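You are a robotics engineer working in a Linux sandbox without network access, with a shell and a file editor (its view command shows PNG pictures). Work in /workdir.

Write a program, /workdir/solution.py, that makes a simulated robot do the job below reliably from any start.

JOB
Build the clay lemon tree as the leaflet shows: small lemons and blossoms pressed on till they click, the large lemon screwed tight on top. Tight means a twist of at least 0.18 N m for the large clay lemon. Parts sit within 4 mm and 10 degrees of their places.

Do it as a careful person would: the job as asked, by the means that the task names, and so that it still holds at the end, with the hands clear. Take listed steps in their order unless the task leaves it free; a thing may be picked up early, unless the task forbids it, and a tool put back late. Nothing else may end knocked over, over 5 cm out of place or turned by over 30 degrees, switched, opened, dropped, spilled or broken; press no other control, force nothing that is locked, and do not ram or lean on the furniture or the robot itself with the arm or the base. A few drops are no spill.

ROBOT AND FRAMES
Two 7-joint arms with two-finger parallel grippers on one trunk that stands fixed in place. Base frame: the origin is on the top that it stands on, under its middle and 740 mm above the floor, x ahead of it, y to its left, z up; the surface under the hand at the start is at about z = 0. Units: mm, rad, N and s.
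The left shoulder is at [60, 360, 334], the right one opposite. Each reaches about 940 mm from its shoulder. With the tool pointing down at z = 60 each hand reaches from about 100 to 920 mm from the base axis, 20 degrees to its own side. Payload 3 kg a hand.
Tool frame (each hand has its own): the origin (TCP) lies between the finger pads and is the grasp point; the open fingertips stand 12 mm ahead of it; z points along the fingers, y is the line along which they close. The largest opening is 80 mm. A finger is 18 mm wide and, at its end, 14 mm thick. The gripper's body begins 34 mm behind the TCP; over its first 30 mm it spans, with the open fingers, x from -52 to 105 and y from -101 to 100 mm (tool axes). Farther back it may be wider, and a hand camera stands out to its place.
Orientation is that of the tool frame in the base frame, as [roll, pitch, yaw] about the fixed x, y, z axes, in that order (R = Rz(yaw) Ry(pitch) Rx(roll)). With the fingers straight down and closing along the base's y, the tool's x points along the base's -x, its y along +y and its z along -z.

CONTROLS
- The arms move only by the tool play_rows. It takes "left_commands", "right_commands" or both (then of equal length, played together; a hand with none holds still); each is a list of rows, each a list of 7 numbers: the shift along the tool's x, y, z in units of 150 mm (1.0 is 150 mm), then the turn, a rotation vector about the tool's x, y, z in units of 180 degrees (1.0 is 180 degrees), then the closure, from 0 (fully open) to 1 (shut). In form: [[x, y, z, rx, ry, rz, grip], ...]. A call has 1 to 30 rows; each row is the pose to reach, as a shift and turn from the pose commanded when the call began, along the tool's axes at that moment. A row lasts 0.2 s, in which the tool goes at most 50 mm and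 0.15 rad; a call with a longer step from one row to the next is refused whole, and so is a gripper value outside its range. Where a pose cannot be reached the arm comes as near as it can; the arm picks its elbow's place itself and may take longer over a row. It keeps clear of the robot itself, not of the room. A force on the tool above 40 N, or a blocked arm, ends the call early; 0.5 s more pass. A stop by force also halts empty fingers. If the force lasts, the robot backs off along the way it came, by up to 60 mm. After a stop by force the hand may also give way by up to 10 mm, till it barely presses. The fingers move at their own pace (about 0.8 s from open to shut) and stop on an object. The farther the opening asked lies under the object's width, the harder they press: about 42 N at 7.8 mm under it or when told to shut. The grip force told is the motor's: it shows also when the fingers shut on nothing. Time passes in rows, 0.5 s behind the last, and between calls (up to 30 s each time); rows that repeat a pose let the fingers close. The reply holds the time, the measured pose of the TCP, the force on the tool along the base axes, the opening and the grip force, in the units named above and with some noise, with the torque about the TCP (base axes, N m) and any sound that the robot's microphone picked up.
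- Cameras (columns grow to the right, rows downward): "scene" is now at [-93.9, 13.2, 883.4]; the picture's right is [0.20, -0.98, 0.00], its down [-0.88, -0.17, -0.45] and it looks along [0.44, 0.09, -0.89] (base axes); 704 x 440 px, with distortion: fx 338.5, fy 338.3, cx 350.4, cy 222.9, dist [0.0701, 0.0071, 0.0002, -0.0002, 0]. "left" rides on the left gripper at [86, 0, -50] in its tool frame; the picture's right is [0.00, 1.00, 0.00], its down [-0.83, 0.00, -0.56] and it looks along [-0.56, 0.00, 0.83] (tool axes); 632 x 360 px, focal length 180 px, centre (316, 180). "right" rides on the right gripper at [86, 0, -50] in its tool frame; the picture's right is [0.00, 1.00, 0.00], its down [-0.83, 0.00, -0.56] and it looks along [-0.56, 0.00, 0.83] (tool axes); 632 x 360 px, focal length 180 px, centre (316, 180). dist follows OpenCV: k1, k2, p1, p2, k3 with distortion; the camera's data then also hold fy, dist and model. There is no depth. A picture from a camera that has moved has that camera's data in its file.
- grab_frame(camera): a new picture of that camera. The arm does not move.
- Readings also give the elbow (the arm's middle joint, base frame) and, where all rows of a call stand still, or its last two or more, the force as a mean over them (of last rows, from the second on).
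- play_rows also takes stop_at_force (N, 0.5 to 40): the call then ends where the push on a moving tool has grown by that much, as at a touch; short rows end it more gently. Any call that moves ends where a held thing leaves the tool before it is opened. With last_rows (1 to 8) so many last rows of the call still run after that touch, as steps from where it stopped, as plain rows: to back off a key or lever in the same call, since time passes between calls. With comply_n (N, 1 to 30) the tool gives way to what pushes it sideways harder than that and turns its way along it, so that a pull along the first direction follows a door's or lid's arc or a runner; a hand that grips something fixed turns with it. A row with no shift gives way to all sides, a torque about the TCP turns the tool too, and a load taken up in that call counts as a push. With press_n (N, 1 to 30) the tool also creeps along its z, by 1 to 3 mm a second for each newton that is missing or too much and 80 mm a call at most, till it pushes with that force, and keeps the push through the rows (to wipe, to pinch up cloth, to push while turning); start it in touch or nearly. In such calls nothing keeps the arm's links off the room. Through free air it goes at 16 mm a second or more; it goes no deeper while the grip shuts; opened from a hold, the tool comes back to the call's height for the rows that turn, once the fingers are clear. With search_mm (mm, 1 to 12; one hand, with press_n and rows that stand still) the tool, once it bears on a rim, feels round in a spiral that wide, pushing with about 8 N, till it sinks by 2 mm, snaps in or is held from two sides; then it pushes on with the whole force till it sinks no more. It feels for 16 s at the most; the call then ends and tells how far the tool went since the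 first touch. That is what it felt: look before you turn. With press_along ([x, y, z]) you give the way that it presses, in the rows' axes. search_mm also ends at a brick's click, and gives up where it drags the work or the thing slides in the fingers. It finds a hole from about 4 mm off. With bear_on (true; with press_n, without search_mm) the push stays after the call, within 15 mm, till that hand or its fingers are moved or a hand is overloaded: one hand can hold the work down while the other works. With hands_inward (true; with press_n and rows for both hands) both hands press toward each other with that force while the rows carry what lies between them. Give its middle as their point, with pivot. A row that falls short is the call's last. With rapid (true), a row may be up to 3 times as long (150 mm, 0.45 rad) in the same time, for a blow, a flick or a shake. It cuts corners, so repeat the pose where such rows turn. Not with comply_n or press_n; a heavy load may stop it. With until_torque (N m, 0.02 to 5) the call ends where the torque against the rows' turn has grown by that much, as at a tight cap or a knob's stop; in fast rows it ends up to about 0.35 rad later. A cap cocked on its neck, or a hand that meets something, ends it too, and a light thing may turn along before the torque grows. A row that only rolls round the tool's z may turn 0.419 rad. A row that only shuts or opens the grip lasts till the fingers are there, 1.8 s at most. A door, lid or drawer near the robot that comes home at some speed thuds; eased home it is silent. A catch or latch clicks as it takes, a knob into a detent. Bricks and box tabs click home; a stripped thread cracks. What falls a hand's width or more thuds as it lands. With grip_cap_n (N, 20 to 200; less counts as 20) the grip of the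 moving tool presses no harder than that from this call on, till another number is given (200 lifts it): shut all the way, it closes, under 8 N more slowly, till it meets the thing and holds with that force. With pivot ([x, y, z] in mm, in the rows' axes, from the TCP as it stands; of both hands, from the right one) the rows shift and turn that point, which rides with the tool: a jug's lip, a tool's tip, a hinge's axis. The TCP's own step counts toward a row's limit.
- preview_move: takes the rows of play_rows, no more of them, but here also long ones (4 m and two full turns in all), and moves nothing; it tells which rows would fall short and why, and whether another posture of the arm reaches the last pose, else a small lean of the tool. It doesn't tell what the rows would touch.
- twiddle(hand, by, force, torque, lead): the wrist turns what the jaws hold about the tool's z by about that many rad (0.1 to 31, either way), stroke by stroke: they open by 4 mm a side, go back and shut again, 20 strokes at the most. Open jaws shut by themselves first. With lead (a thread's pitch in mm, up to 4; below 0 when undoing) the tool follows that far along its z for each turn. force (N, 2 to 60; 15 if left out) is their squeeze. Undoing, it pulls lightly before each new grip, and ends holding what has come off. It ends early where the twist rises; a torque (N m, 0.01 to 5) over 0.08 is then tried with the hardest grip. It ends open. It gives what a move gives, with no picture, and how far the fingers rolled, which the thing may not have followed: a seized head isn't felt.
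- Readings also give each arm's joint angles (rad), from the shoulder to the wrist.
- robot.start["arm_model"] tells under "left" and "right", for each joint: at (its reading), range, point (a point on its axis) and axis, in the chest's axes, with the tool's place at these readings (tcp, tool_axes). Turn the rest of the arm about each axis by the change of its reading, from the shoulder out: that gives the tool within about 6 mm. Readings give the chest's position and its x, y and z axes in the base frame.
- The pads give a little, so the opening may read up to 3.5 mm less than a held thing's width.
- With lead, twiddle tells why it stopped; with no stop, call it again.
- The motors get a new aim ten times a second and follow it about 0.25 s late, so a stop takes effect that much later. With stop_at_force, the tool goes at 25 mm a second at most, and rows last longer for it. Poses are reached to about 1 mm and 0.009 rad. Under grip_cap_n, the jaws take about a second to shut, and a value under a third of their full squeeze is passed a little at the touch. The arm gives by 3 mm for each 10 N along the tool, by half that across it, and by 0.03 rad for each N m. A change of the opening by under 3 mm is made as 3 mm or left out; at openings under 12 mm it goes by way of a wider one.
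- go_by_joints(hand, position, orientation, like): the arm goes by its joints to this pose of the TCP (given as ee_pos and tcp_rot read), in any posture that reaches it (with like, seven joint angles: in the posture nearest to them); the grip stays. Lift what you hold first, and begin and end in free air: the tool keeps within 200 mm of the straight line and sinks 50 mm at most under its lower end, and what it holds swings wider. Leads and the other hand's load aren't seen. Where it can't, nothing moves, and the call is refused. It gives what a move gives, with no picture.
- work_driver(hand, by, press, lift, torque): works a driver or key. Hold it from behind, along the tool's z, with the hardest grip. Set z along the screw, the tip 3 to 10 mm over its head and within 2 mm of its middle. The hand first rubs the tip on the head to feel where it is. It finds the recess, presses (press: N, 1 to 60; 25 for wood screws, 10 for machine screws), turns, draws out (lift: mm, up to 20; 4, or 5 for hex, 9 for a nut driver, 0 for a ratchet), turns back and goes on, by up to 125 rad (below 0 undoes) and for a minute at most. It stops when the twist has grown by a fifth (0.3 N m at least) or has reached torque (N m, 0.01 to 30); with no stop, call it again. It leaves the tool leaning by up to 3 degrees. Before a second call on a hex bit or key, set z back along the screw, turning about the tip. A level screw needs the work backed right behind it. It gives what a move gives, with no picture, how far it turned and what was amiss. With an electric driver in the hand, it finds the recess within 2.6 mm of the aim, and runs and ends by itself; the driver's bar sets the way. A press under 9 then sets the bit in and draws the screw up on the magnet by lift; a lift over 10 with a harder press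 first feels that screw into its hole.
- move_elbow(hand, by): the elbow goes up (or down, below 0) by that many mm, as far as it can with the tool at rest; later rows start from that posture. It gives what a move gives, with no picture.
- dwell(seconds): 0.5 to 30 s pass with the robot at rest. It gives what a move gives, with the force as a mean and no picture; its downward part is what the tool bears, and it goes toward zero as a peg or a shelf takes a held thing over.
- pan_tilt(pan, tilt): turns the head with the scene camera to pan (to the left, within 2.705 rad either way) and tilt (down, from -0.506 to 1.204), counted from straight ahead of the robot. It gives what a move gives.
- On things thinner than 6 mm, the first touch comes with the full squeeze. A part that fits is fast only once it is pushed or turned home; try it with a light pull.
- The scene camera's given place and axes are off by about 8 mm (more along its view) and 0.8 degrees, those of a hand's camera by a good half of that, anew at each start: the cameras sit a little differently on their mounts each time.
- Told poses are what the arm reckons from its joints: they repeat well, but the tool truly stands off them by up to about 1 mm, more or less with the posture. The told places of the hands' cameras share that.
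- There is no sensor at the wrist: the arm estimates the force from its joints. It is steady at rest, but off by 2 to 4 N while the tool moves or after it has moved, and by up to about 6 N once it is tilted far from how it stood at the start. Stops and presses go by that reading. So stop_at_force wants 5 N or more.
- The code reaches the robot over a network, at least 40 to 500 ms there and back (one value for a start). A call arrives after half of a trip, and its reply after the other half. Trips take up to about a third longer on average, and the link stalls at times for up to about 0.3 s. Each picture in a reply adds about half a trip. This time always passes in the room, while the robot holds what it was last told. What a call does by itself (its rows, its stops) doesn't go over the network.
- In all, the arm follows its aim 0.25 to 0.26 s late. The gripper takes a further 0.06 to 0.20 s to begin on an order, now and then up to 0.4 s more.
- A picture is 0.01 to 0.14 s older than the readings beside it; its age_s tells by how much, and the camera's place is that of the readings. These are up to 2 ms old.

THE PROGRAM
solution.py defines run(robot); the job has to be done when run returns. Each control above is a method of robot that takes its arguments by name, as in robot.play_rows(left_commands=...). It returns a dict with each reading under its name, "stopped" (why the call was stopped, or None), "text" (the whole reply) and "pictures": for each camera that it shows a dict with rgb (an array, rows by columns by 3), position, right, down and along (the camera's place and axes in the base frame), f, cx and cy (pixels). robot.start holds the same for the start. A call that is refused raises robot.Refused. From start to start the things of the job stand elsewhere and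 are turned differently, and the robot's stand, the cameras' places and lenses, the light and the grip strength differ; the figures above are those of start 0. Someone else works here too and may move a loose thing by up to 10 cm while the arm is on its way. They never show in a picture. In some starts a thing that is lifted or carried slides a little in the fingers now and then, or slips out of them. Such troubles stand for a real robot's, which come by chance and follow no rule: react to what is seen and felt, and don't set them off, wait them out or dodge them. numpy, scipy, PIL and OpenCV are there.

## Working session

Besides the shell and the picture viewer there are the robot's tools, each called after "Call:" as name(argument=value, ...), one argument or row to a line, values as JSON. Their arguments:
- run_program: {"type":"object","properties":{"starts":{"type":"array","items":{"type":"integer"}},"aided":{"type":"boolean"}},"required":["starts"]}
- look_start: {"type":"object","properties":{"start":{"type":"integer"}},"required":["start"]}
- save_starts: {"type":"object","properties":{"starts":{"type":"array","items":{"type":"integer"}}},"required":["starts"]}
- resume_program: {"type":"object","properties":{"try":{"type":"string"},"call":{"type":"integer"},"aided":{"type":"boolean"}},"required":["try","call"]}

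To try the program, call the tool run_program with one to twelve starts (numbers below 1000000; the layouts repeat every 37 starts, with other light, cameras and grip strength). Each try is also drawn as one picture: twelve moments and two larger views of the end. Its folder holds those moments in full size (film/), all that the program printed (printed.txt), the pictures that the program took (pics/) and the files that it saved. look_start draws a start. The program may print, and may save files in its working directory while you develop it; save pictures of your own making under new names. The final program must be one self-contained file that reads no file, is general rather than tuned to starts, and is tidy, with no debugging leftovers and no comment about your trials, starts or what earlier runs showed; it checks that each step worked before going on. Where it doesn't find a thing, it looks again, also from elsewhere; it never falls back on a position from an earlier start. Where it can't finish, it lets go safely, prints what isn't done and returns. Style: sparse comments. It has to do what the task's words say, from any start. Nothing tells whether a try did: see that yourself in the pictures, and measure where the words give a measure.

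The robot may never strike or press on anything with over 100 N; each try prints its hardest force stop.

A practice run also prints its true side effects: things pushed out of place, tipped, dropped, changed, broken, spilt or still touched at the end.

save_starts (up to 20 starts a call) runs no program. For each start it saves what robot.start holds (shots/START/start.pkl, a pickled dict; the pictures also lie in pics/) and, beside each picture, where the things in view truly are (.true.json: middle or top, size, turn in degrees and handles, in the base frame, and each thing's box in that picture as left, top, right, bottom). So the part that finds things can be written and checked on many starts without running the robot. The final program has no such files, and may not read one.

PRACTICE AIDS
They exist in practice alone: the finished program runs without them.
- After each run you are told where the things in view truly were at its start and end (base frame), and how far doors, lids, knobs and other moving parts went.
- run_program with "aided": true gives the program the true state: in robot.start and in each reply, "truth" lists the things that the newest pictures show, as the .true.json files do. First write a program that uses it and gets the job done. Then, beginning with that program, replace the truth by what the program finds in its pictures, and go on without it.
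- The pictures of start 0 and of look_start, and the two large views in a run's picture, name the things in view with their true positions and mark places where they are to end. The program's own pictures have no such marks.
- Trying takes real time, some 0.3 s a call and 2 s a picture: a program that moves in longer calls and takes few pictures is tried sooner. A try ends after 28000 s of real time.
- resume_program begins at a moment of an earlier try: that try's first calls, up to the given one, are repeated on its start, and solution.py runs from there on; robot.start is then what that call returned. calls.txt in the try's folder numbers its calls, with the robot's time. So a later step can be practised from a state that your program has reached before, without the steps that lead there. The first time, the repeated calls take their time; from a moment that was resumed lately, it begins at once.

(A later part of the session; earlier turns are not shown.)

```bash
cd /workdir; cat src/j_rig.py; sleep 120; grep -v FAKE /tmp/sim26.txt | tail -30
```

```text
# ---------------------------------------------------------------- keeping track of the table

SURVEY = [((480, 270), 420, 0, 0), ((300, 250), 350, 0, 25), ((330, 100), 410, 60, 0),
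          ((350, 200), 390, -80, 10), ((200, 130), 400, -170, 5), ((180, 160), 380, -25, 50)]


class Rig:
    def __init__(self, robot):
        self.robot, self.state = robot, dict(robot.start)
        self.room = Room()
        self.loose, self.tree = [], []
        self.arms = [Arm(self, 'left'), Arm(self, 'right')]
        self.random = np.random.default_rng(1)

    def call(self, name, **arguments):
        try:
            reply = getattr(self.robot, name)(**arguments)
        except self.robot.Refused as refusal:
            raise NoWay(f'refused: {refusal}') from refusal
        self.state.update(reply)
        return reply

    def obstacles(self, but=None):
        return np.vstack([self.room.edges()] + [part.balls for part in self.loose + self.tree if part is not but])

    def overview(self):
        """Parks both arms and finds the room and the pot roughly, with the head's camera."""
        for arm in self.arms:
            arm.set_gap(OPEN)
            arm.line(Pose((400, arm.side * max(200, abs(arm.pose.p[1])), max(420, arm.pose.p[2])), DOWN))
        for arm in self.arms:
            arm.park()
        self.call('pan_tilt', pan=0.0, tilt=1.15)
        view = View(self.robot.grab_frame(camera='scene')['pictures']['scene'])
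        view.adjust(Pose(), white_balance([view]))
        self.room.corner = find_corner([view]) + (-20, 10, 0)
        self.room.pot = find_pot([view])

    def sweep(self, arm, vary):
        """Pictures of the arm's half of the table; with vary, from other places."""
        views = []
        arm.set_gap(OPEN)
        for (x, y), distance, yaw, lean in SURVEY:
            dx, dy, further, around = vary * self.random.uniform((-90, -90, -110, -40), (60, 150, 0, 40))
            target = np.array([x + dx, arm.side * (y + dy), 0])
            for rise in (0, 50, 100):
                tool = arm.aim(target, distance + further + rise, arm.side * deg(yaw + around), deg(lean))
                if arm.hand_gaps(tool.p[None], tool.R[None], OPEN, self.obstacles())[0] > 30:
                    with contextlib.suppress(NoWay):
                        arm.travel(tool)
                        views.append(arm.look())
                    break
        return views

    def calibrated_sweep(self, arm):
        views = []
        for attempt in range(4):
            views += self.sweep(arm, attempt > 0)
            with contextlib.suppress(Trouble):
                arm.correction, doubt = calibrate(views)
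                if doubt < 1.3:
                    arm.balance = white_balance(views)
                    for view in views:
                        view.adjust(arm.correction, arm.balance)
                    return views
        raise Trouble(f'the {arm.name} camera could not be calibrated')

    def measure(self):
        views = [view for arm in self.arms[::-1] for view in self.calibrated_sweep(arm)]
        self.room.corner = find_corner(views)
        self.room.leaflet = find_leaflet(views, self.room)
        self.survey(views)

    def survey(self, views=None):
        """Finds the pot, the boards and the parts that are not on the tree yet."""
        found, last_seen = [], self.loose
        for attempt in range(4):
            views = views or [view for arm in sorted(self.arms, key=lambda a: a.parked)
                              for view in self.sweep(arm, attempt > 0)]
            if not views:
                raise NoWay('no arm can be brought over the table')
            if not attempt:
                self.locate_pot(views)
                self.room.boards = [board for board in find_boards(views, self.room) if board.score > 0.15]
            for view, part in itertools.product(views, self.tree):
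                for _, points in part.shape.pieces:
                    view.screen(part.pose @ points)
            found, views = find_parts(views, self.room, self.tree, found, last_seen), None
            self.loose = found + [part for part in last_seen if not any(overlap(part, p) for p in found)]
            if sum(part.score > SURE for part in found) + len(self.tree) == sum(KIT.values()):
                break
        self.loose = found
        for part in [part for part in found if part.score < SURE]:
            try:
                self.inspect(part)
            except Gone:
                self.loose.remove(part)

    def locate_pot(self, views):
        near = fit(self.room.pot, views, (8, 8, 0.5), 0.002, 0.2, (10, 7, 4, 2, 1.5), self.tree)
        pot = max(near, find_pot(views, self.tree), key=lambda p: p.score + 0.1 * (p is near))
        if pot.score < 0.15:
            raise Trouble('the pot was not found')
        quarters = np.round((self.room.pot.pose.yaw - pot.pose.yaw) / QUARTERS[1])
        move_together([self.room.pot] + self.tree, pot.pose @ Pose(R=turn(Z * quarters * QUARTERS[1])))

    def close_views(self, target, count=2, earlier=()):
        views = list(earlier)
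        for _ in range(count + 3):
            option = plan_view(self.arms, target, self.obstacles(), views)
            if option is not NOTHING and option.arm.approach(option):
                views.append(option.arm.look())
            if option is NOTHING or len(views) == count:
                break
        return views

    def inspect(self, part):
        """Measures a loose part and its neighbours from close by, till it is clear how it lies."""
        for arm in self.arms:
            if arm.gap < 70:
                arm.set_gap(OPEN)
        others, views = [other for other in self.loose + self.tree if other is not part], []
        for count in (2, 3, 4):
            views = self.close_views(part.centre, count, views)
            if not views:
                return
            if part.shape.pegs:
                seen = fit(part, views, 3, 0.1, 0.1, (5, 3, 2, 1.5), nearby(part, others))
            else:
                lowest = (part.pose @ part.shape.points)[:, 2].min()
                spot = part.pose @ (Z * part.shape.height / 2) * (X + Y) + Z * lowest
                seen = identify(part.shape, spot, views, others, [part.pose])
            seen = settle(seen, views, self.room, nearby(seen, others))
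            if seen.score < 0.3:
                raise Gone(f'the {part.shape.name} is not where it was')
            votes = sum(end_vote(seen, view) for view in views)
            doubtful = part.shape in (LEMON, BIG_LEMON) and seen.lies and votes < 0.9
            if len(views) > 1 and not doubtful:
                break
        part.pose, part.score = seen.pose, seen.score
        for other in self.loose:
            if other is not part and norm(other.centre - part.centre) < 70:
                seen = fit(other, views, 2, 0.1, 0.2, (3, 2), [part])
                other.pose = seen.pose if seen.score > 0.4 else other.pose

    def crowding(self, spots, part):
        """The cost of having the part at each of the spots."""
        room = np.minimum(ball_gaps(spots[:, None] + Z * 15, np.zeros(1), self.obstacles(part)),
                          self.room.wall_distance(spots + Z * 60) - 40)
        room -= part.shape.half[0]
        from_rod = norm((spots - self.room.pot.pose.p)[:, :2])
        from_arms = np.min([norm((spots - arm.shoulder)[:, :2]) for arm in self.arms], 0)
        cost = np.maximum(50 - room, 0) / 8 + np.maximum(240 - from_rod, 0) / 15 + np.maximum(280 - from_arms, 0) / 30
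        cost += np.maximum(160 - from_arms, 0) / 5 + np.maximum(200 - self.room.wall_distance(spots + Z * 160), 0) / 60
        return np.where((room > 8) & (spots[:, 0] > self.room.corner[0] + 120), cost, np.inf)

    def free_spots(self, part):
        """Open, flat places away from the tree, the nearest first."""
        spots = GRID[::5, ::5].reshape(-1, 3)
        spots = spots[(spots[:, 0] > 150) & (spots[:, 0] < 480) & (np.abs(spots[:, 1]) < 420)]
        spots = spots + Z * self.room.floor(spots)[:, None]
        ring = lathe([(part.shape.half[0] + 14, 0)], sides=12)
        flat = np.all(self.room.floor(spots[:, None] + ring) == spots[:, 2:], 1)
        cost = np.where(flat, self.crowding(spots, part) + norm(spots - part.centre) / 400
                        + self.random.uniform(0, 0.5, len(spots)), np.inf)
        chosen = []
        while len(chosen) < 4 and np.isfinite(cost.min()):
            chosen.append((spots[cost.argmin()], cost.min()))
            cost[norm(spots - chosen[-1][0]) < 90] = np.inf
        return chosen
```

```bash
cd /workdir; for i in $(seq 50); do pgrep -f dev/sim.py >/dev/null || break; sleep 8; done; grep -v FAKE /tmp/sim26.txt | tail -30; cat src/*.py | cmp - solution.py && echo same
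```

```text
26 ok 179s 440c [ll88R-73c7>90] [b68R60c17>0] [sl88L-103c11>90] sl90R-45c10 [sl84R84c10>90]
same
```

Call:
run_program(
  starts=[148,188,228,266,304,342,381,423,464,506,544,589],
  aided=false,
)

```text
start 148: the program ran to its end; ended at 1823 s after 880 calls; force stops 0; side effects: none; picture: runs/044_start148/film.png
truly, at the start (base frame, mm): majolica pot middle [284.0, 52.0, 100.0], turned -4.0 degrees; long trunk piece middle [240.0, 380.0, 27.0], turned -177.0 degrees; long trunk piece middle [242.0, 459.0, 18.0], turned 31.0 degrees; short trunk piece middle [216.0, 274.0, 18.0], turned -90.0 degrees; large leafy branch middle [368.0, 303.0, 19.0], turned -90.0 degrees; small leafy branch middle [476.0, -289.0, 19.0], turned 84.0 degrees; small clay lemon middle [354.0, -109.0, 25.0], turned -120.0 degrees; small clay lemon middle [363.0, -268.0, 25.0], turned -103.0 degrees; small clay lemon middle [270.0, -236.0, 31.0], turned -90.0 degrees; small clay lemon middle [265.0, -311.0, 25.0], turned -11.0 degrees; white clay blossom middle [437.0, -50.0, 10.0], turned -34.0 degrees; white clay blossom middle [220.0, -129.0, 20.0], turned 83.0 degrees; white clay blossom middle [212.0, -236.0, 20.0], turned -90.0 degrees; white clay blossom middle [212.0, -294.0, 20.0], turned -90.0 degrees; small clay lemon middle [194.0, -51.0, 15.0], turned 115.0 degrees; small clay lemon middle [343.0, -212.0, 25.0], turned -145.0 degrees
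truly, at the end (base frame, mm): majolica pot middle [284.0, 52.0, 100.0], turned -4.0 degrees; long trunk piece middle [283.0, 52.0, 132.0], turned -88.0 degrees; short trunk piece middle [284.0, 51.0, 177.0], turned -124.0 degrees; large leafy branch middle [284.0, 51.0, 106.0], turned -94.0 degrees; small leafy branch middle [284.0, 51.0, 160.0], turned 86.0 degrees; small clay lemon middle [280.0, 5.0, 181.0], turned -76.0 degrees; small clay lemon middle [238.0, 104.0, 127.0], turned 60.0 degrees; small clay lemon middle [232.0, 5.0, 127.0], turned 134.0 degrees; small clay lemon middle [337.0, 98.0, 127.0], turned 75.0 degrees; white clay blossom middle [289.0, 125.0, 116.0], turned 136.0 degrees; white clay blossom middle [211.0, 56.0, 116.0], turned 8.0 degrees; white clay blossom middle [358.0, 46.0, 116.0], turned -75.0 degrees; white clay blossom middle [279.0, -22.0, 116.0], turned -165.0 degrees; small clay lemon middle [238.0, 55.0, 181.0], turned 89.0 degrees; small clay lemon middle [330.0, 48.0, 181.0], turned -16.0 degrees; small clay lemon middle [287.0, 97.0, 181.0], turned 119.0 degrees
Trying again: the blossom is not between the fingers
The lemon tree is built.

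start 188: the program ran to its end; ended at 3163 s after 1851 calls; force stops 0; side effects: none; picture: runs/044_start188/film.png
truly, at the start (base frame, mm): majolica pot middle [319.0, 41.0, 100.0], turned 116.0 degrees; long trunk piece middle [243.0, 271.0, 27.0], turned -141.0 degrees; long trunk piece middle [255.0, 383.0, 27.0], turned 16.0 degrees; short trunk piece middle [324.0, 460.0, 9.0], turned -66.0 degrees; large leafy branch middle [368.0, 303.0, 19.0], turned -90.0 degrees; small leafy branch middle [384.0, -292.0, 19.0], turned -64.0 degrees; small clay lemon middle [270.0, -120.0, 31.0], turned -90.0 degrees; small clay lemon middle [198.0, -126.0, 25.0], turned 80.0 degrees; small clay lemon middle [265.0, -207.0, 25.0], turned 155.0 degrees; small clay lemon middle [270.0, -294.0, 31.0], turned -90.0 degrees; white clay blossom middle [203.0, -61.0, 10.0], turned 42.0 degrees; white clay blossom middle [187.0, -189.0, 20.0], turned 176.0 degrees; white clay blossom middle [212.0, -236.0, 20.0], turned -90.0 degrees; white clay blossom middle [212.0, -294.0, 20.0], turned -90.0 degrees; small clay lemon middle [328.0, -120.0, 31.0], turned -90.0 degrees; small clay lemon middle [436.0, -179.0, 25.0], turned -115.0 degrees
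truly, at the end (base frame, mm): majolica pot middle [319.0, 41.0, 100.0], turned 116.0 degrees; short trunk piece middle [319.0, 40.0, 177.0], turned -45.0 degrees; large leafy branch middle [320.0, 41.0, 106.0], turned -64.0 degrees; small leafy branch middle [319.0, 41.0, 160.0], turned -64.0 degrees; small clay lemon middle [296.0, -25.0, 127.0], turned -106.0 degrees; small clay lemon middle [278.0, 21.0, 182.0], turned -115.0 degrees; small clay lemon middle [299.0, 82.0, 181.0], turned 60.0 degrees; small clay lemon middle [386.0, 17.0, 127.0], turned -150.0 degrees; white clay blossom middle [288.0, 107.0, 116.0], turned -133.0 degrees; white clay blossom middle [253.0, 9.0, 116.0], turned 66.0 degrees; white clay blossom middle [351.0, -26.0, 116.0], turned -105.0 degrees; white clay blossom middle [386.0, 72.0, 116.0], turned -42.0 degrees; small clay lemon middle [254.0, 64.0, 127.0], turned 179.0 degrees; small clay lemon middle [361.0, 61.0, 181.0], turned 30.0 degrees; small clay lemon middle [343.0, 107.0, 127.0], turned -135.0 degrees; small clay lemon middle [340.0, 0.0, 182.0], turned -15.0 degrees
Trying again: the large lemon did not stay on the tree
Trying again: the large lemon did not get tight
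Trying again: the large lemon did not get tight
Trying again: the large lemon did not get tight
Trying again: the large lemon did not get tight
Trying again: the large lemon did not get tight
Trying again: the large lemon did not get tight
Trying again: the large lemon did not get tight
Trying again: the large lemon did not get tight
Trying again: the large lemon did not get tight
Trying again: the large lemon did not get tight
Not finished: too many tries failed. Still to do: tightening the large lemon.

start 228: the program ran to its end; ended at 1233 s after 712 calls; force stops 0; side effects: none; picture: runs/044_start228/film.png
truly, at the start (base frame, mm): majolica pot middle [321.0, 27.0, 100.0], turned 21.0 degrees; long trunk piece middle [345.0, 455.0, 18.0], turned -28.0 degrees; long trunk piece middle [216.0, 332.0, 27.0], turned -90.0 degrees; short trunk piece middle [216.0, 274.0, 18.0], turned -90.0 degrees; large leafy branch middle [344.0, 295.0, 19.0], turned 9.0 degrees; small leafy branch middle [462.0, -301.0, 19.0], turned 75.0 degrees; small clay lemon middle [270.0, -120.0, 31.0], turned -90.0 degrees; small clay lemon middle [416.0, -132.0, 25.0], turned -138.0 degrees; small clay lemon middle [271.0, -178.0, 31.0], turned 8.0 degrees; small clay lemon middle [270.0, -294.0, 31.0], turned -90.0 degrees; white clay blossom middle [284.0, -346.0, 11.0], turned -40.0 degrees; white clay blossom middle [358.0, -271.0, 20.0], turned -71.0 degrees; white clay blossom middle [440.0, -201.0, 20.0], turned 5.0 degrees; white clay blossom middle [222.0, -289.0, 20.0], turned -122.0 degrees; small clay lemon middle [328.0, -120.0, 31.0], turned -90.0 degrees; small clay lemon middle [115.0, -131.0, 15.0], turned -1.0 degrees
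truly, at the end (base frame, mm): majolica pot middle [320.0, 27.0, 100.0], turned 21.0 degrees; long trunk piece middle [320.0, 27.0, 132.0], turned -14.0 degrees; short trunk piece middle [321.0, 27.0, 177.0], turned -60.0 degrees; large leafy branch middle [320.0, 27.0, 106.0], turned 21.0 degrees; small leafy branch middle [320.0, 27.0, 160.0], turned 110.0 degrees; small clay lemon middle [256.0, 55.0, 127.0], turned -91.0 degrees; small clay lemon middle [364.0, 43.0, 181.0], turned 29.0 degrees; small clay lemon middle [291.0, -37.0, 127.0], turned -8.0 degrees; small clay lemon middle [348.0, 91.0, 127.0], turned -135.0 degrees; white clay blossom middle [251.0, 0.0, 116.0], turned -91.0 degrees; white clay blossom middle [346.0, -42.0, 116.0], turned -105.0 degrees; white clay blossom middle [389.0, 54.0, 116.0], turned 57.0 degrees; white clay blossom middle [293.0, 96.0, 116.0], turned -72.0 degrees; small clay lemon middle [384.0, -2.0, 127.0], turned -15.0 degrees; small clay lemon middle [336.0, -16.0, 181.0], turned 74.0 degrees; small clay lemon middle [277.0, 12.0, 181.0], turned 116.0 degrees
The lemon tree is built.

start 266: the program ran to its end; ended at 1250 s after 669 calls; force stops 0; side effects: none; picture: runs/044_start266/film.png
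truly, at the start (base frame, mm): majolica pot middle [313.0, 47.0, 100.0], turned 31.0 degrees; long trunk piece middle [306.0, 453.0, 18.0], turned 86.0 degrees; long trunk piece middle [239.0, 312.0, 27.0], turned -15.0 degrees; short trunk piece middle [235.0, 368.0, 18.0], turned 167.0 degrees; large leafy branch middle [362.0, 293.0, 19.0], turned -93.0 degrees; small leafy branch middle [424.0, -304.0, 19.0], turned 89.0 degrees; small clay lemon middle [254.0, -120.0, 31.0], turned -88.0 degrees; small clay lemon middle [255.0, -178.0, 31.0], turned -88.0 degrees; small clay lemon middle [298.0, -298.0, 25.0], turned -19.0 degrees; small clay lemon middle [444.0, -183.0, 25.0], turned 89.0 degrees; white clay blossom middle [173.0, -111.0, 20.0], turned -112.0 degrees; white clay blossom middle [197.0, -180.0, 20.0], turned -88.0 degrees; white clay blossom middle [199.0, -238.0, 20.0], turned -88.0 degrees; white clay blossom middle [175.0, -291.0, 20.0], turned 167.0 degrees; small clay lemon middle [444.0, -114.0, 25.0], turned -88.0 degrees; small clay lemon middle [315.0, -210.0, 25.0], turned -5.0 degrees
truly, at the end (base frame, mm): majolica pot middle [313.0, 47.0, 100.0], turned 31.0 degrees; large leafy branch middle [313.0, 47.0, 106.0], turned -59.0 degrees; small leafy branch middle [312.0, 47.0, 160.0], turned 32.0 degrees; small clay lemon middle [245.0, 64.0, 127.0], turned -59.0 degrees; small clay lemon middle [330.0, 115.0, 127.0], turned -29.0 degrees; small clay lemon middle [351.0, 71.0, 181.0], turned -28.0 degrees; small clay lemon middle [288.0, 86.0, 181.0], turned -57.0 degrees; white clay blossom middle [275.0, 110.0, 116.0], turned -27.0 degrees; white clay blossom middle [376.0, 85.0, 116.0], turned -180.0 degrees; white clay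 blossom middle [351.0, -17.0, 116.0], turned -60.0 degrees; white clay blossom middle [250.0, 9.0, 116.0], turned 76.0 degrees; small clay lemon middle [273.0, 23.0, 181.0], turned -134.0 degrees; small clay lemon middle [337.0, 8.0, 181.0], turned -60.0 degrees; small clay lemon middle [381.0, 30.0, 127.0], turned -44.0 degrees; small clay lemon middle [296.0, -21.0, 127.0], turned -75.0 degrees; large clay lemon middle [313.0, 47.0, 216.0], turned 32.0 degrees
The lemon tree is built.

start 304: the program ran to its end; ended at 3658 s after 1861 calls; force stops 0; side effects: none; picture: runs/044_start304/film.png
truly, at the start (base frame, mm): majolica pot middle [369.0, 59.0, 100.0], turned 112.0 degrees; long trunk piece middle [216.0, 390.0, 27.0], turned -90.0 degrees; long trunk piece middle [274.0, 417.0, 27.0], turned 17.0 degrees; short trunk piece middle [222.0, 305.0, 18.0], turned -7.0 degrees; large leafy branch middle [368.0, 303.0, 19.0], turned -90.0 degrees; small leafy branch middle [437.0, -292.0, 19.0], turned 47.0 degrees; small clay lemon middle [266.0, -112.0, 31.0], turned -89.0 degrees; small clay lemon middle [185.0, -155.0, 25.0], turned -61.0 degrees; small clay lemon middle [437.0, -161.0, 25.0], turned 16.0 degrees; small clay lemon middle [228.0, -277.0, 24.0], turned 163.0 degrees; white clay blossom middle [167.0, -94.0, 10.0], turned -42.0 degrees; white clay blossom middle [214.0, -210.0, 20.0], turned 162.0 degrees; white clay blossom middle [324.0, -308.0, 20.0], turned -157.0 degrees; white clay blossom middle [198.0, -294.0, 20.0], turned 119.0 degrees; small clay lemon middle [324.0, -111.0, 31.0], turned -89.0 degrees; small clay lemon middle [325.0, -169.0, 31.0], turned -89.0 degrees
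truly, at the end (base frame, mm): majolica pot middle [370.0, 58.0, 100.0], turned 112.0 degrees; long trunk piece middle [216.0, 390.0, 27.0], turned -90.0 degrees; short trunk piece middle [222.0, 305.0, 18.0], turned -7.0 degrees; large leafy branch middle [370.0, 58.0, 106.0], turned -64.0 degrees; small leafy branch middle [437.0, -292.0, 19.0], turned 47.0 degrees; small clay lemon middle [393.0, 124.0, 127.0], turned -69.0 degrees; small clay lemon middle [185.0, -155.0, 25.0], turned -61.0 degrees; small clay lemon middle [304.0, 81.0, 127.0], turned 95.0 degrees; small clay lemon middle [228.0, -277.0, 24.0], turned 163.0 degrees; white clay blossom middle [304.0, 25.0, 116.0], turned -148.0 degrees; white clay blossom middle [436.0, 91.0, 116.0], turned 140.0 degrees; white clay blossom middle [403.0, -8.0, 116.0], turned -104.0 degrees; white clay blossom middle [397.0, 17.0, 111.0], turned 116.0 degrees; small clay lemon middle [436.0, 35.0, 127.0], turned -160.0 degrees; small clay lemon middle [348.0, -8.0, 127.0], turned -100.0 degrees; small clay lemon middle [358.0, -394.0, 16.0], turned -113.0 degrees
Trying again: the blossom did not click
Trying again: the blossom is not where it was
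Trying again: no blossom was found
Trying again: no blossom was found
Trying again: no grasp brings the blossom to the tree
Trying again: no blossom was found
Trying again: no blossom was found
Trying again: no blossom was found
Trying again: no blossom was found
Trying again: the blossom is not where it was
Trying again: no blossom was found
Not finished: too many tries failed. Still to do: blossom, long trunk piece, small branch, small lemon, small lemon, small lemon, small lemon, short trunk piece, large lemon, tightening the large lemon.

start 342: the program ran to its end; ended at 1290 s after 660 calls; force stops 0; side effects: none; picture: runs/044_start342/film.png
truly, at the start (base frame, mm): majolica pot middle [340.0, 37.0, 100.0], turned -27.0 degrees; long trunk piece middle [285.0, 447.0, 18.0], turned 99.0 degrees; long trunk piece middle [242.0, 334.0, 27.0], turned -22.0 degrees; short trunk piece middle [224.0, 290.0, 18.0], turned -67.0 degrees; large leafy branch middle [368.0, 303.0, 19.0], turned -90.0 degrees; small leafy branch middle [363.0, -317.0, 19.0], turned -6.0 degrees; small clay lemon middle [260.0, -115.0, 31.0], turned -91.0 degrees; small clay lemon middle [260.0, -173.0, 31.0], turned -91.0 degrees; small clay lemon middle [385.0, -196.0, 25.0], turned 70.0 degrees; small clay lemon middle [258.0, -289.0, 31.0], turned -91.0 degrees; white clay blossom middle [202.0, -115.0, 20.0], turned -91.0 degrees; white clay blossom middle [451.0, -256.0, 20.0], turned 88.0 degrees; white clay blossom middle [201.0, -230.0, 20.0], turned -91.0 degrees; white clay blossom middle [200.0, -288.0, 20.0], turned -91.0 degrees; small clay lemon middle [318.0, -116.0, 31.0], turned -91.0 degrees; small clay lemon middle [318.0, -174.0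, 31.0], turned -91.0 degrees
truly, at the end (base frame, mm): majolica pot middle [340.0, 37.0, 100.0], turned -27.0 degrees; long trunk piece middle [340.0, 38.0, 132.0], turned -152.0 degrees; short trunk piece middle [340.0, 37.0, 177.0], turned -61.0 degrees; large leafy branch middle [341.0, 37.0, 106.0], turned -117.0 degrees; small leafy branch middle [340.0, 37.0, 160.0], turned -28.0 degrees; small clay lemon middle [407.0, 59.0, 127.0], turned -76.0 degrees; small clay lemon middle [319.0, 104.0, 127.0], turned 149.0 degrees; small clay lemon middle [362.0, 78.0, 181.0], turned 45.0 degrees; small clay lemon middle [319.0, -3.0, 181.0], turned -47.0 degrees; white clay blossom middle [275.0, 70.0, 116.0], turned -135.0 degrees; white clay blossom middle [407.0, 4.0, 116.0], turned 84.0 degrees; white clay blossom middle [307.0, -29.0, 116.0], turned 59.0 degrees; white clay blossom middle [374.0, 103.0, 116.0], turned -131.0 degrees; small clay lemon middle [363.0, -30.0, 127.0], turned -91.0 degrees; small clay lemon middle [274.0, 15.0, 127.0], turned -61.0 degrees; small clay lemon middle [300.0, 59.0, 181.0], turned 45.0 degrees
The lemon tree is built.

start 381: the program ran to its end; ended at 1262 s after 685 calls; force stops 0; side effects: none; picture: runs/044_start381/film.png
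truly, at the start (base frame, mm): majolica pot middle [287.0, 55.0, 100.0], turned -132.0 degrees; long trunk piece middle [257.0, 413.0, 27.0], turned 85.0 degrees; long trunk piece middle [216.0, 332.0, 27.0], turned -90.0 degrees; short trunk piece middle [216.0, 274.0, 18.0], turned -90.0 degrees; large leafy branch middle [422.0, 367.0, 19.0], turned -89.0 degrees; small leafy branch middle [380.0, -287.0, 19.0], turned -73.0 degrees; small clay lemon middle [104.0, -54.0, 15.0], turned 25.0 degrees; small clay lemon middle [256.0, -167.0, 31.0], turned -87.0 degrees; small clay lemon middle [259.0, -225.0, 31.0], turned -87.0 degrees; small clay lemon middle [255.0, -308.0, 25.0], turned -159.0 degrees; white clay blossom middle [195.0, -112.0, 20.0], turned -87.0 degrees; white clay blossom middle [198.0, -170.0, 20.0], turned -87.0 degrees; white clay blossom middle [201.0, -228.0, 20.0], turned -87.0 degrees; white clay blossom middle [203.0, -286.0, 20.0], turned -87.0 degrees; small clay lemon middle [311.0, -107.0, 31.0], turned -87.0 degrees; small clay lemon middle [314.0, -165.0, 31.0], turned -87.0 degrees
truly, at the end (base frame, mm): majolica pot middle [287.0, 55.0, 100.0], turned -133.0 degrees; short trunk piece middle [287.0, 55.0, 177.0], turned -133.0 degrees; large leafy branch middle [287.0, 55.0, 106.0], turned -134.0 degrees; small leafy branch middle [287.0, 56.0, 160.0], turned -133.0 degrees; small clay lemon middle [256.0, 22.0, 181.0], turned 120.0 degrees; small clay lemon middle [357.0, 57.0, 127.0], turned -103.0 degrees; small clay lemon middle [289.0, -15.0, 127.0], turned -134.0 degrees; small clay lemon middle [318.0, 90.0, 181.0], turned -136.0 degrees; white clay blossom middle [234.0, 107.0, 116.0], turned 93.0 degrees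; white clay blossom middle [338.0, 109.0, 116.0], turned -58.0 degrees; white clay blossom middle [341.0, 4.0, 116.0], turned -46.0 degrees; white clay blossom middle [236.0, 2.0, 116.0], turned -166.0 degrees; small clay lemon middle [321.0, 25.0, 181.0], turned -88.0 degrees; small clay lemon middle [217.0, 54.0, 127.0], turned -133.0 degrees; small clay lemon middle [286.0, 125.0, 127.0], turned -88.0 degrees; small clay lemon middle [253.0, 87.0, 181.0], turned 105.0 degrees
The lemon tree is built.

start 423: the program ran to its end; ended at 1564 s after 746 calls; force stops 0; side effects: none; picture: runs/044_start423/film.png
truly, at the start (base frame, mm): majolica pot middle [325.0, 35.0, 100.0], turned 142.0 degrees; long trunk piece middle [281.0, 451.0, 18.0], turned -87.0 degrees; long trunk piece middle [217.0, 317.0, 27.0], turned -90.0 degrees; short trunk piece middle [236.0, 458.0, 9.0], turned 162.0 degrees; large leafy branch middle [369.0, 287.0, 19.0], turned -90.0 degrees; small leafy branch middle [436.0, -291.0, 19.0], turned -68.0 degrees; small clay lemon middle [243.0, -361.0, 15.0], turned -115.0 degrees; small clay lemon middle [255.0, -163.0, 31.0], turned -92.0 degrees; small clay lemon middle [331.0, -218.0, 25.0], turned 62.0 degrees; small clay lemon middle [428.0, -140.0, 25.0], turned 161.0 degrees; white clay blossom middle [199.0, -104.0, 20.0], turned -92.0 degrees; white clay blossom middle [255.0, -268.0, 20.0], turned 109.0 degrees; white clay blossom middle [196.0, -220.0, 20.0], turned -92.0 degrees; white clay blossom middle [187.0, -170.0, 20.0], turned 76.0 degrees; small clay lemon middle [315.0, -107.0, 31.0], turned -92.0 degrees; small clay lemon middle [313.0, -165.0, 31.0], turned -92.0 degrees
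truly, at the end (base frame, mm): majolica pot middle [325.0, 35.0, 100.0], turned 142.0 degrees; short trunk piece middle [325.0, 35.0, 177.0], turned 34.0 degrees; large leafy branch middle [325.0, 35.0, 106.0], turned -128.0 degrees; small leafy branch middle [325.0, 35.0, 160.0], turned 51.0 degrees; small clay lemon middle [296.0, 0.0, 181.0], turned 105.0 degrees; small clay lemon middle [317.0, 105.0, 127.0], turned -92.0 degrees; small clay lemon middle [361.0, 7.0, 181.0], turned -61.0 degrees; small clay lemon middle [354.0, 71.0, 181.0], turned 75.0 degrees; white clay blossom middle [371.0, 93.0, 116.0], turned 18.0 degrees; white clay blossom middle [383.0, -11.0, 116.0], turned 142.0 degrees; white clay blossom middle [267.0, 81.0, 116.0], turned -147.0 degrees; white clay blossom middle [279.0, -23.0, 116.0], turned 129.0 degrees; small clay lemon middle [256.0, 27.0, 127.0], turned -62.0 degrees; small clay lemon middle [395.0, 43.0, 127.0], turned -32.0 degrees; small clay lemon middle [289.0, 64.0, 181.0], turned -46.0 degrees; small clay lemon middle [334.0, -34.0, 127.0], turned -61.0 degrees
Trying again: the large branch does not lie as it did
The lemon tree is built.

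start 464: the program ran to its end; ended at 1515 s after 758 calls; force stops 0; side effects: none; picture: runs/044_start464/film.png
truly, at the start (base frame, mm): majolica pot middle [428.0, -109.0, 100.0], turned 32.0 degrees; long trunk piece middle [266.0, 240.0, 27.0], turned -90.0 degrees; long trunk piece middle [266.0, 182.0, 27.0], turned -90.0 degrees; short trunk piece middle [266.0, 124.0, 18.0], turned -90.0 degrees; large leafy branch middle [409.0, 193.0, 19.0], turned 105.0 degrees; small leafy branch middle [468.0, -453.0, 19.0], turned 176.0 degrees; small clay lemon middle [320.0, -270.0, 31.0], turned -90.0 degrees; small clay lemon middle [320.0, -328.0, 31.0], turned -90.0 degrees; small clay lemon middle [492.0, -302.0, 25.0], turned -23.0 degrees; small clay lemon middle [320.0, -444.0, 31.0], turned -90.0 degrees; white clay blossom middle [253.0, -232.0, 20.0], turned 70.0 degrees; white clay blossom middle [221.0, -333.0, 10.0], turned 105.0 degrees; white clay blossom middle [262.0, -386.0, 20.0], turned -90.0 degrees; small clay lemon middle [498.0, -237.0, 25.0], turned 84.0 degrees; small clay lemon middle [378.0, -328.0, 31.0], turned -90.0 degrees; small clay lemon middle [436.0, -270.0, 31.0], turned -90.0 degrees
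truly, at the end (base frame, mm): majolica pot middle [429.0, -109.0, 100.0], turned 31.0 degrees; short trunk piece middle [429.0, -109.0, 177.0], turned -126.0 degrees; large leafy branch middle [429.0, -109.0, 106.0], turned 30.0 degrees; small leafy branch middle [429.0, -109.0, 160.0], turned -149.0 degrees; small clay lemon middle [412.0, -177.0, 127.0], turned -107.0 degrees; small clay lemon middle [361.0, -92.0, 127.0], turned -136.0 degrees; small clay lemon middle [453.0, -149.0, 181.0], turned -61.0 degrees; small clay lemon middle [497.0, -127.0, 127.0], turned 163.0 degrees; white clay blossom middle [493.0, -72.0, 116.0], turned 173.0 degrees; white clay blossom middle [366.0, -147.0, 116.0], turned -46.0 degrees; white clay blossom middle [467.0, -173.0, 116.0], turned -118.0 degrees; white clay blossom middle [392.0, -45.0, 116.0], turned 58.0 degrees; small clay lemon middle [390.0, -133.0, 181.0], turned 164.0 degrees; small clay lemon middle [468.0, -86.0, 181.0], turned -61.0 degrees; small clay lemon middle [405.0, -70.0, 181.0], turned -89.0 degrees; small clay lemon middle [447.0, -41.0, 127.0], turned 44.0 degrees
The lemon tree is built.

start 506: the program ran to its end; ended at 1096 s after 628 calls; force stops 0; side effects: none; picture: runs/044_start506/film.png
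truly, at the start (base frame, mm): majolica pot middle [416.0, -24.0, 100.0], turned 9.0 degrees; long trunk piece middle [302.0, 302.0, 27.0], turned 120.0 degrees; long trunk piece middle [321.0, 361.0, 18.0], turned -154.0 degrees; short trunk piece middle [266.0, 174.0, 18.0], turned -90.0 degrees; large leafy branch middle [418.0, 203.0, 19.0], turned -90.0 degrees; small leafy branch middle [449.0, -393.0, 19.0], turned 21.0 degrees; small clay lemon middle [314.0, -217.0, 31.0], turned -94.0 degrees; small clay lemon middle [478.0, -240.0, 25.0], turned 130.0 degrees; small clay lemon middle [329.0, -355.0, 25.0], turned -83.0 degrees; small clay lemon middle [299.0, -406.0, 25.0], turned 108.0 degrees; white clay blossom middle [256.0, -214.0, 20.0], turned -94.0 degrees; white clay blossom middle [252.0, -271.0, 20.0], turned -94.0 degrees; white clay blossom middle [249.0, -329.0, 20.0], turned -94.0 degrees; white clay blossom middle [245.0, -387.0, 20.0], turned -94.0 degrees; small clay lemon middle [237.0, -117.0, 16.0], turned -103.0 degrees; small clay lemon middle [368.0, -279.0, 31.0], turned -94.0 degrees
truly, at the end (base frame, mm): majolica pot middle [416.0, -24.0, 100.0], turned 9.0 degrees; long trunk piece middle [416.0, -24.0, 132.0], turned 155.0 degrees; short trunk piece middle [416.0, -23.0, 177.0], turned 173.0 degrees; large leafy branch middle [417.0, -24.0, 106.0], turned -82.0 degrees; small leafy branch middle [417.0, -24.0, 160.0], turned 99.0 degrees; small clay lemon middle [473.0, -65.0, 127.0], turned -94.0 degrees; small clay lemon middle [410.0, 22.0, 181.0], turned 31.0 degrees; small clay lemon middle [462.0, -17.0, 181.0], turned 45.0 degrees; small clay lemon middle [361.0, 18.0, 127.0], turned 37.0 degrees; white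 clay blossom middle [490.0, -13.0, 116.0], turned -59.0 degrees; white clay blossom middle [344.0, -35.0, 116.0], turned -61.0 degrees; white clay blossom middle [428.0, -97.0, 116.0], turned 31.0 degrees; white clay blossom middle [406.0, 49.0, 116.0], turned -27.0 degrees; small clay lemon middle [423.0, -69.0, 181.0], turned 134.0 degrees; small clay lemon middle [375.0, -80.0, 127.0], turned -95.0 degrees; small clay lemon middle [371.0, -31.0, 181.0], turned -151.0 degrees
The lemon tree is built.

start 544: the program ran to its end; ended at 1371 s after 773 calls; force stops 0; side effects: none; picture: runs/044_start544/film.png
truly, at the start (base frame, mm): majolica pot middle [365.0, -48.0, 100.0], turned 93.0 degrees; long trunk piece middle [370.0, 359.0, 18.0], turned 124.0 degrees; long trunk piece middle [324.0, 346.0, 18.0], turned -81.0 degrees; short trunk piece middle [266.0, 174.0, 18.0], turned -90.0 degrees; large leafy branch middle [420.0, 194.0, 19.0], turned -91.0 degrees; small leafy branch middle [449.0, -400.0, 19.0], turned 176.0 degrees; small clay lemon middle [320.0, -220.0, 31.0], turned -90.0 degrees; small clay lemon middle [320.0, -278.0, 31.0], turned -90.0 degrees; small clay lemon middle [320.0, -336.0, 31.0], turned -90.0 degrees; small clay lemon middle [320.0, -394.0, 31.0], turned -90.0 degrees; white clay blossom middle [350.0, -460.0, 10.0], turned -56.0 degrees; white clay blossom middle [262.0, -278.0, 20.0], turned -90.0 degrees; white clay blossom middle [262.0, -336.0, 20.0], turned -90.0 degrees; white clay blossom middle [262.0, -394.0, 20.0], turned -90.0 degrees; small clay lemon middle [213.0, -103.0, 15.0], turned -76.0 degrees; small clay lemon middle [493.0, -232.0, 25.0], turned -122.0 degrees
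truly, at the end (base frame, mm): majolica pot middle [365.0, -48.0, 100.0], turned 93.0 degrees; long trunk piece middle [364.0, -48.0, 132.0], turned -73.0 degrees; short trunk piece middle [364.0, -48.0, 177.0], turned -88.0 degrees; large leafy branch middle [365.0, -48.0, 106.0], turned -87.0 degrees; small leafy branch middle [364.0, -48.0, 160.0], turned -87.0 degrees; small clay lemon middle [318.0, -100.0, 127.0], turned -106.0 degrees; small clay lemon middle [417.0, -95.0, 127.0], turned -150.0 degrees; small clay lemon middle [367.0, -94.0, 181.0], turned -106.0 degrees; small clay lemon middle [412.0, 4.0, 127.0], turned -90.0 degrees; white clay blossom middle [291.0, -52.0, 116.0], turned -2.0 degrees; white clay blossom middle [439.0, -44.0, 116.0], turned -30.0 degrees; white clay blossom middle [361.0, 26.0, 116.0], turned -87.0 degrees; white clay blossom middle [368.0, -122.0, 116.0], turned -149.0 degrees; small clay lemon middle [362.0, -2.0, 181.0], turned 179.0 degrees; small clay lemon middle [410.0, -45.0, 181.0], turned 31.0 degrees; small clay lemon middle [313.0, -1.0, 127.0], turned -90.0 degrees
Trying again: the long trunk piece is not where it was
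The lemon tree is built.

start 589: the program ran to its end; ended at 1398 s after 777 calls; force stops 0; side effects: none; picture: runs/044_start589/film.png
truly, at the start (base frame, mm): majolica pot middle [341.0, -135.0, 100.0], turned -1.0 degrees; long trunk piece middle [266.0, 240.0, 27.0], turned -90.0 degrees; long trunk piece middle [306.0, 172.0, 27.0], turned -81.0 degrees; short trunk piece middle [306.0, 218.0, 18.0], turned 80.0 degrees; large leafy branch middle [418.0, 153.0, 19.0], turned -90.0 degrees; small leafy branch middle [434.0, -463.0, 19.0], turned 7.0 degrees; small clay lemon middle [241.0, -242.0, 25.0], turned -60.0 degrees; small clay lemon middle [388.0, -359.0, 25.0], turned 76.0 degrees; small clay lemon middle [320.0, -386.0, 31.0], turned -90.0 degrees; small clay lemon middle [320.0, -444.0, 31.0], turned -90.0 degrees; white clay blossom middle [374.0, -256.0, 20.0], turned -24.0 degrees; white clay blossom middle [262.0, -328.0, 20.0], turned -90.0 degrees; white clay blossom middle [262.0, -386.0, 20.0], turned -90.0 degrees; white clay blossom middle [235.0, -470.0, 20.0], turned -87.0 degrees; small clay lemon middle [495.0, -248.0, 25.0], turned -152.0 degrees; small clay lemon middle [511.0, -325.0, 25.0], turned 121.0 degrees
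truly, at the end (base frame, mm): majolica pot middle [341.0, -135.0, 100.0], turned -1.0 degrees; long trunk piece middle [341.0, -135.0, 132.0], turned 112.0 degrees; short trunk piece middle [341.0, -135.0, 177.0], turned -57.0 degrees; large leafy branch middle [341.0, -135.0, 106.0], turned -91.0 degrees; small leafy branch middle [341.0, -135.0, 160.0], turned 0.0 degrees; small clay lemon middle [341.0, -181.0, 181.0], turned -31.0 degrees; small clay lemon middle [342.0, -89.0, 181.0], turned 30.0 degrees; small clay lemon middle [292.0, -84.0, 127.0], turned -152.0 degrees; small clay lemon middle [290.0, -183.0, 127.0], turned 134.0 degrees; white clay blossom middle [339.0, -209.0, 116.0], turned -123.0 degrees; white clay blossom middle [415.0, -136.0, 116.0], turned 2.0 degrees; white clay blossom middle [267.0, -133.0, 116.0], turned 179.0 degrees; white clay blossom middle [343.0, -61.0, 116.0], turned 18.0 degrees; small clay lemon middle [387.0, -135.0, 181.0], turned -2.0 degrees; small clay lemon middle [295.0, -135.0, 181.0], turned -45.0 degrees; small clay lemon middle [391.0, -86.0, 127.0], turned -16.0 degrees
The lemon tree is built.
```

```bash
cd /workdir; mkdir -p dev/src044 && cp src/*.py dev/src044/; ls runs/044_start188 runs/044_start188/film; ls runs/044_start188/pics | wc -l; head -5 runs/044_start188/calls.txt | cut -c1-300; grep -n twiddle runs/044_start188/calls.txt | cut -c1-300 | head -40
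```

```text
runs/044_start188:
calls.txt
film
film.png
pics
printed.txt
solution.py

runs/044_start188/film:
00_0s.png
01_48s.png
02_165s.png
03_259s.png
04_494s.png
05_801s.png
06_1097s.png
07_1358s.png
08_1852s.png
09_2281s.png
10_2955s.png
11_3163s.png
690
1 0.9 s play_rows
2 2.4 s play_rows
3 3.3 s play_rows
4 4.9 s play_rows
5 6.9 s go_by_joints
1380:1380 2344.1 s twiddle
1386:1386 2355.5 s twiddle
1392:1392 2367.1 s twiddle
1446:1446 2459.4 s twiddle
1452:1452 2470.9 s twiddle
1458:1458 2482.4 s twiddle
1511:1511 2573.2 s twiddle
1517:1517 2584.7 s twiddle
1523:1523 2596.3 s twiddle
1575:1575 2685.8 s twiddle
1581:1581 2697.5 s twiddle
1587:1587 2709.1 s twiddle
1639:1639 2797.7 s twiddle
1645:1645 2809.1 s twiddle
1651:1651 2820.5 s twiddle
1704:1704 2909.1 s twiddle
1710:1710 2920.5 s twiddle
1716:1716 2932.0 s twiddle
1768:1768 3019.9 s twiddle
1774:1774 3031.1 s twiddle
1780:1780 3042.5 s twiddle
1833:1833 3133.6 s twiddle
1839:1839 3145.1 s twiddle
1845:1845 3156.6 s twiddle
```

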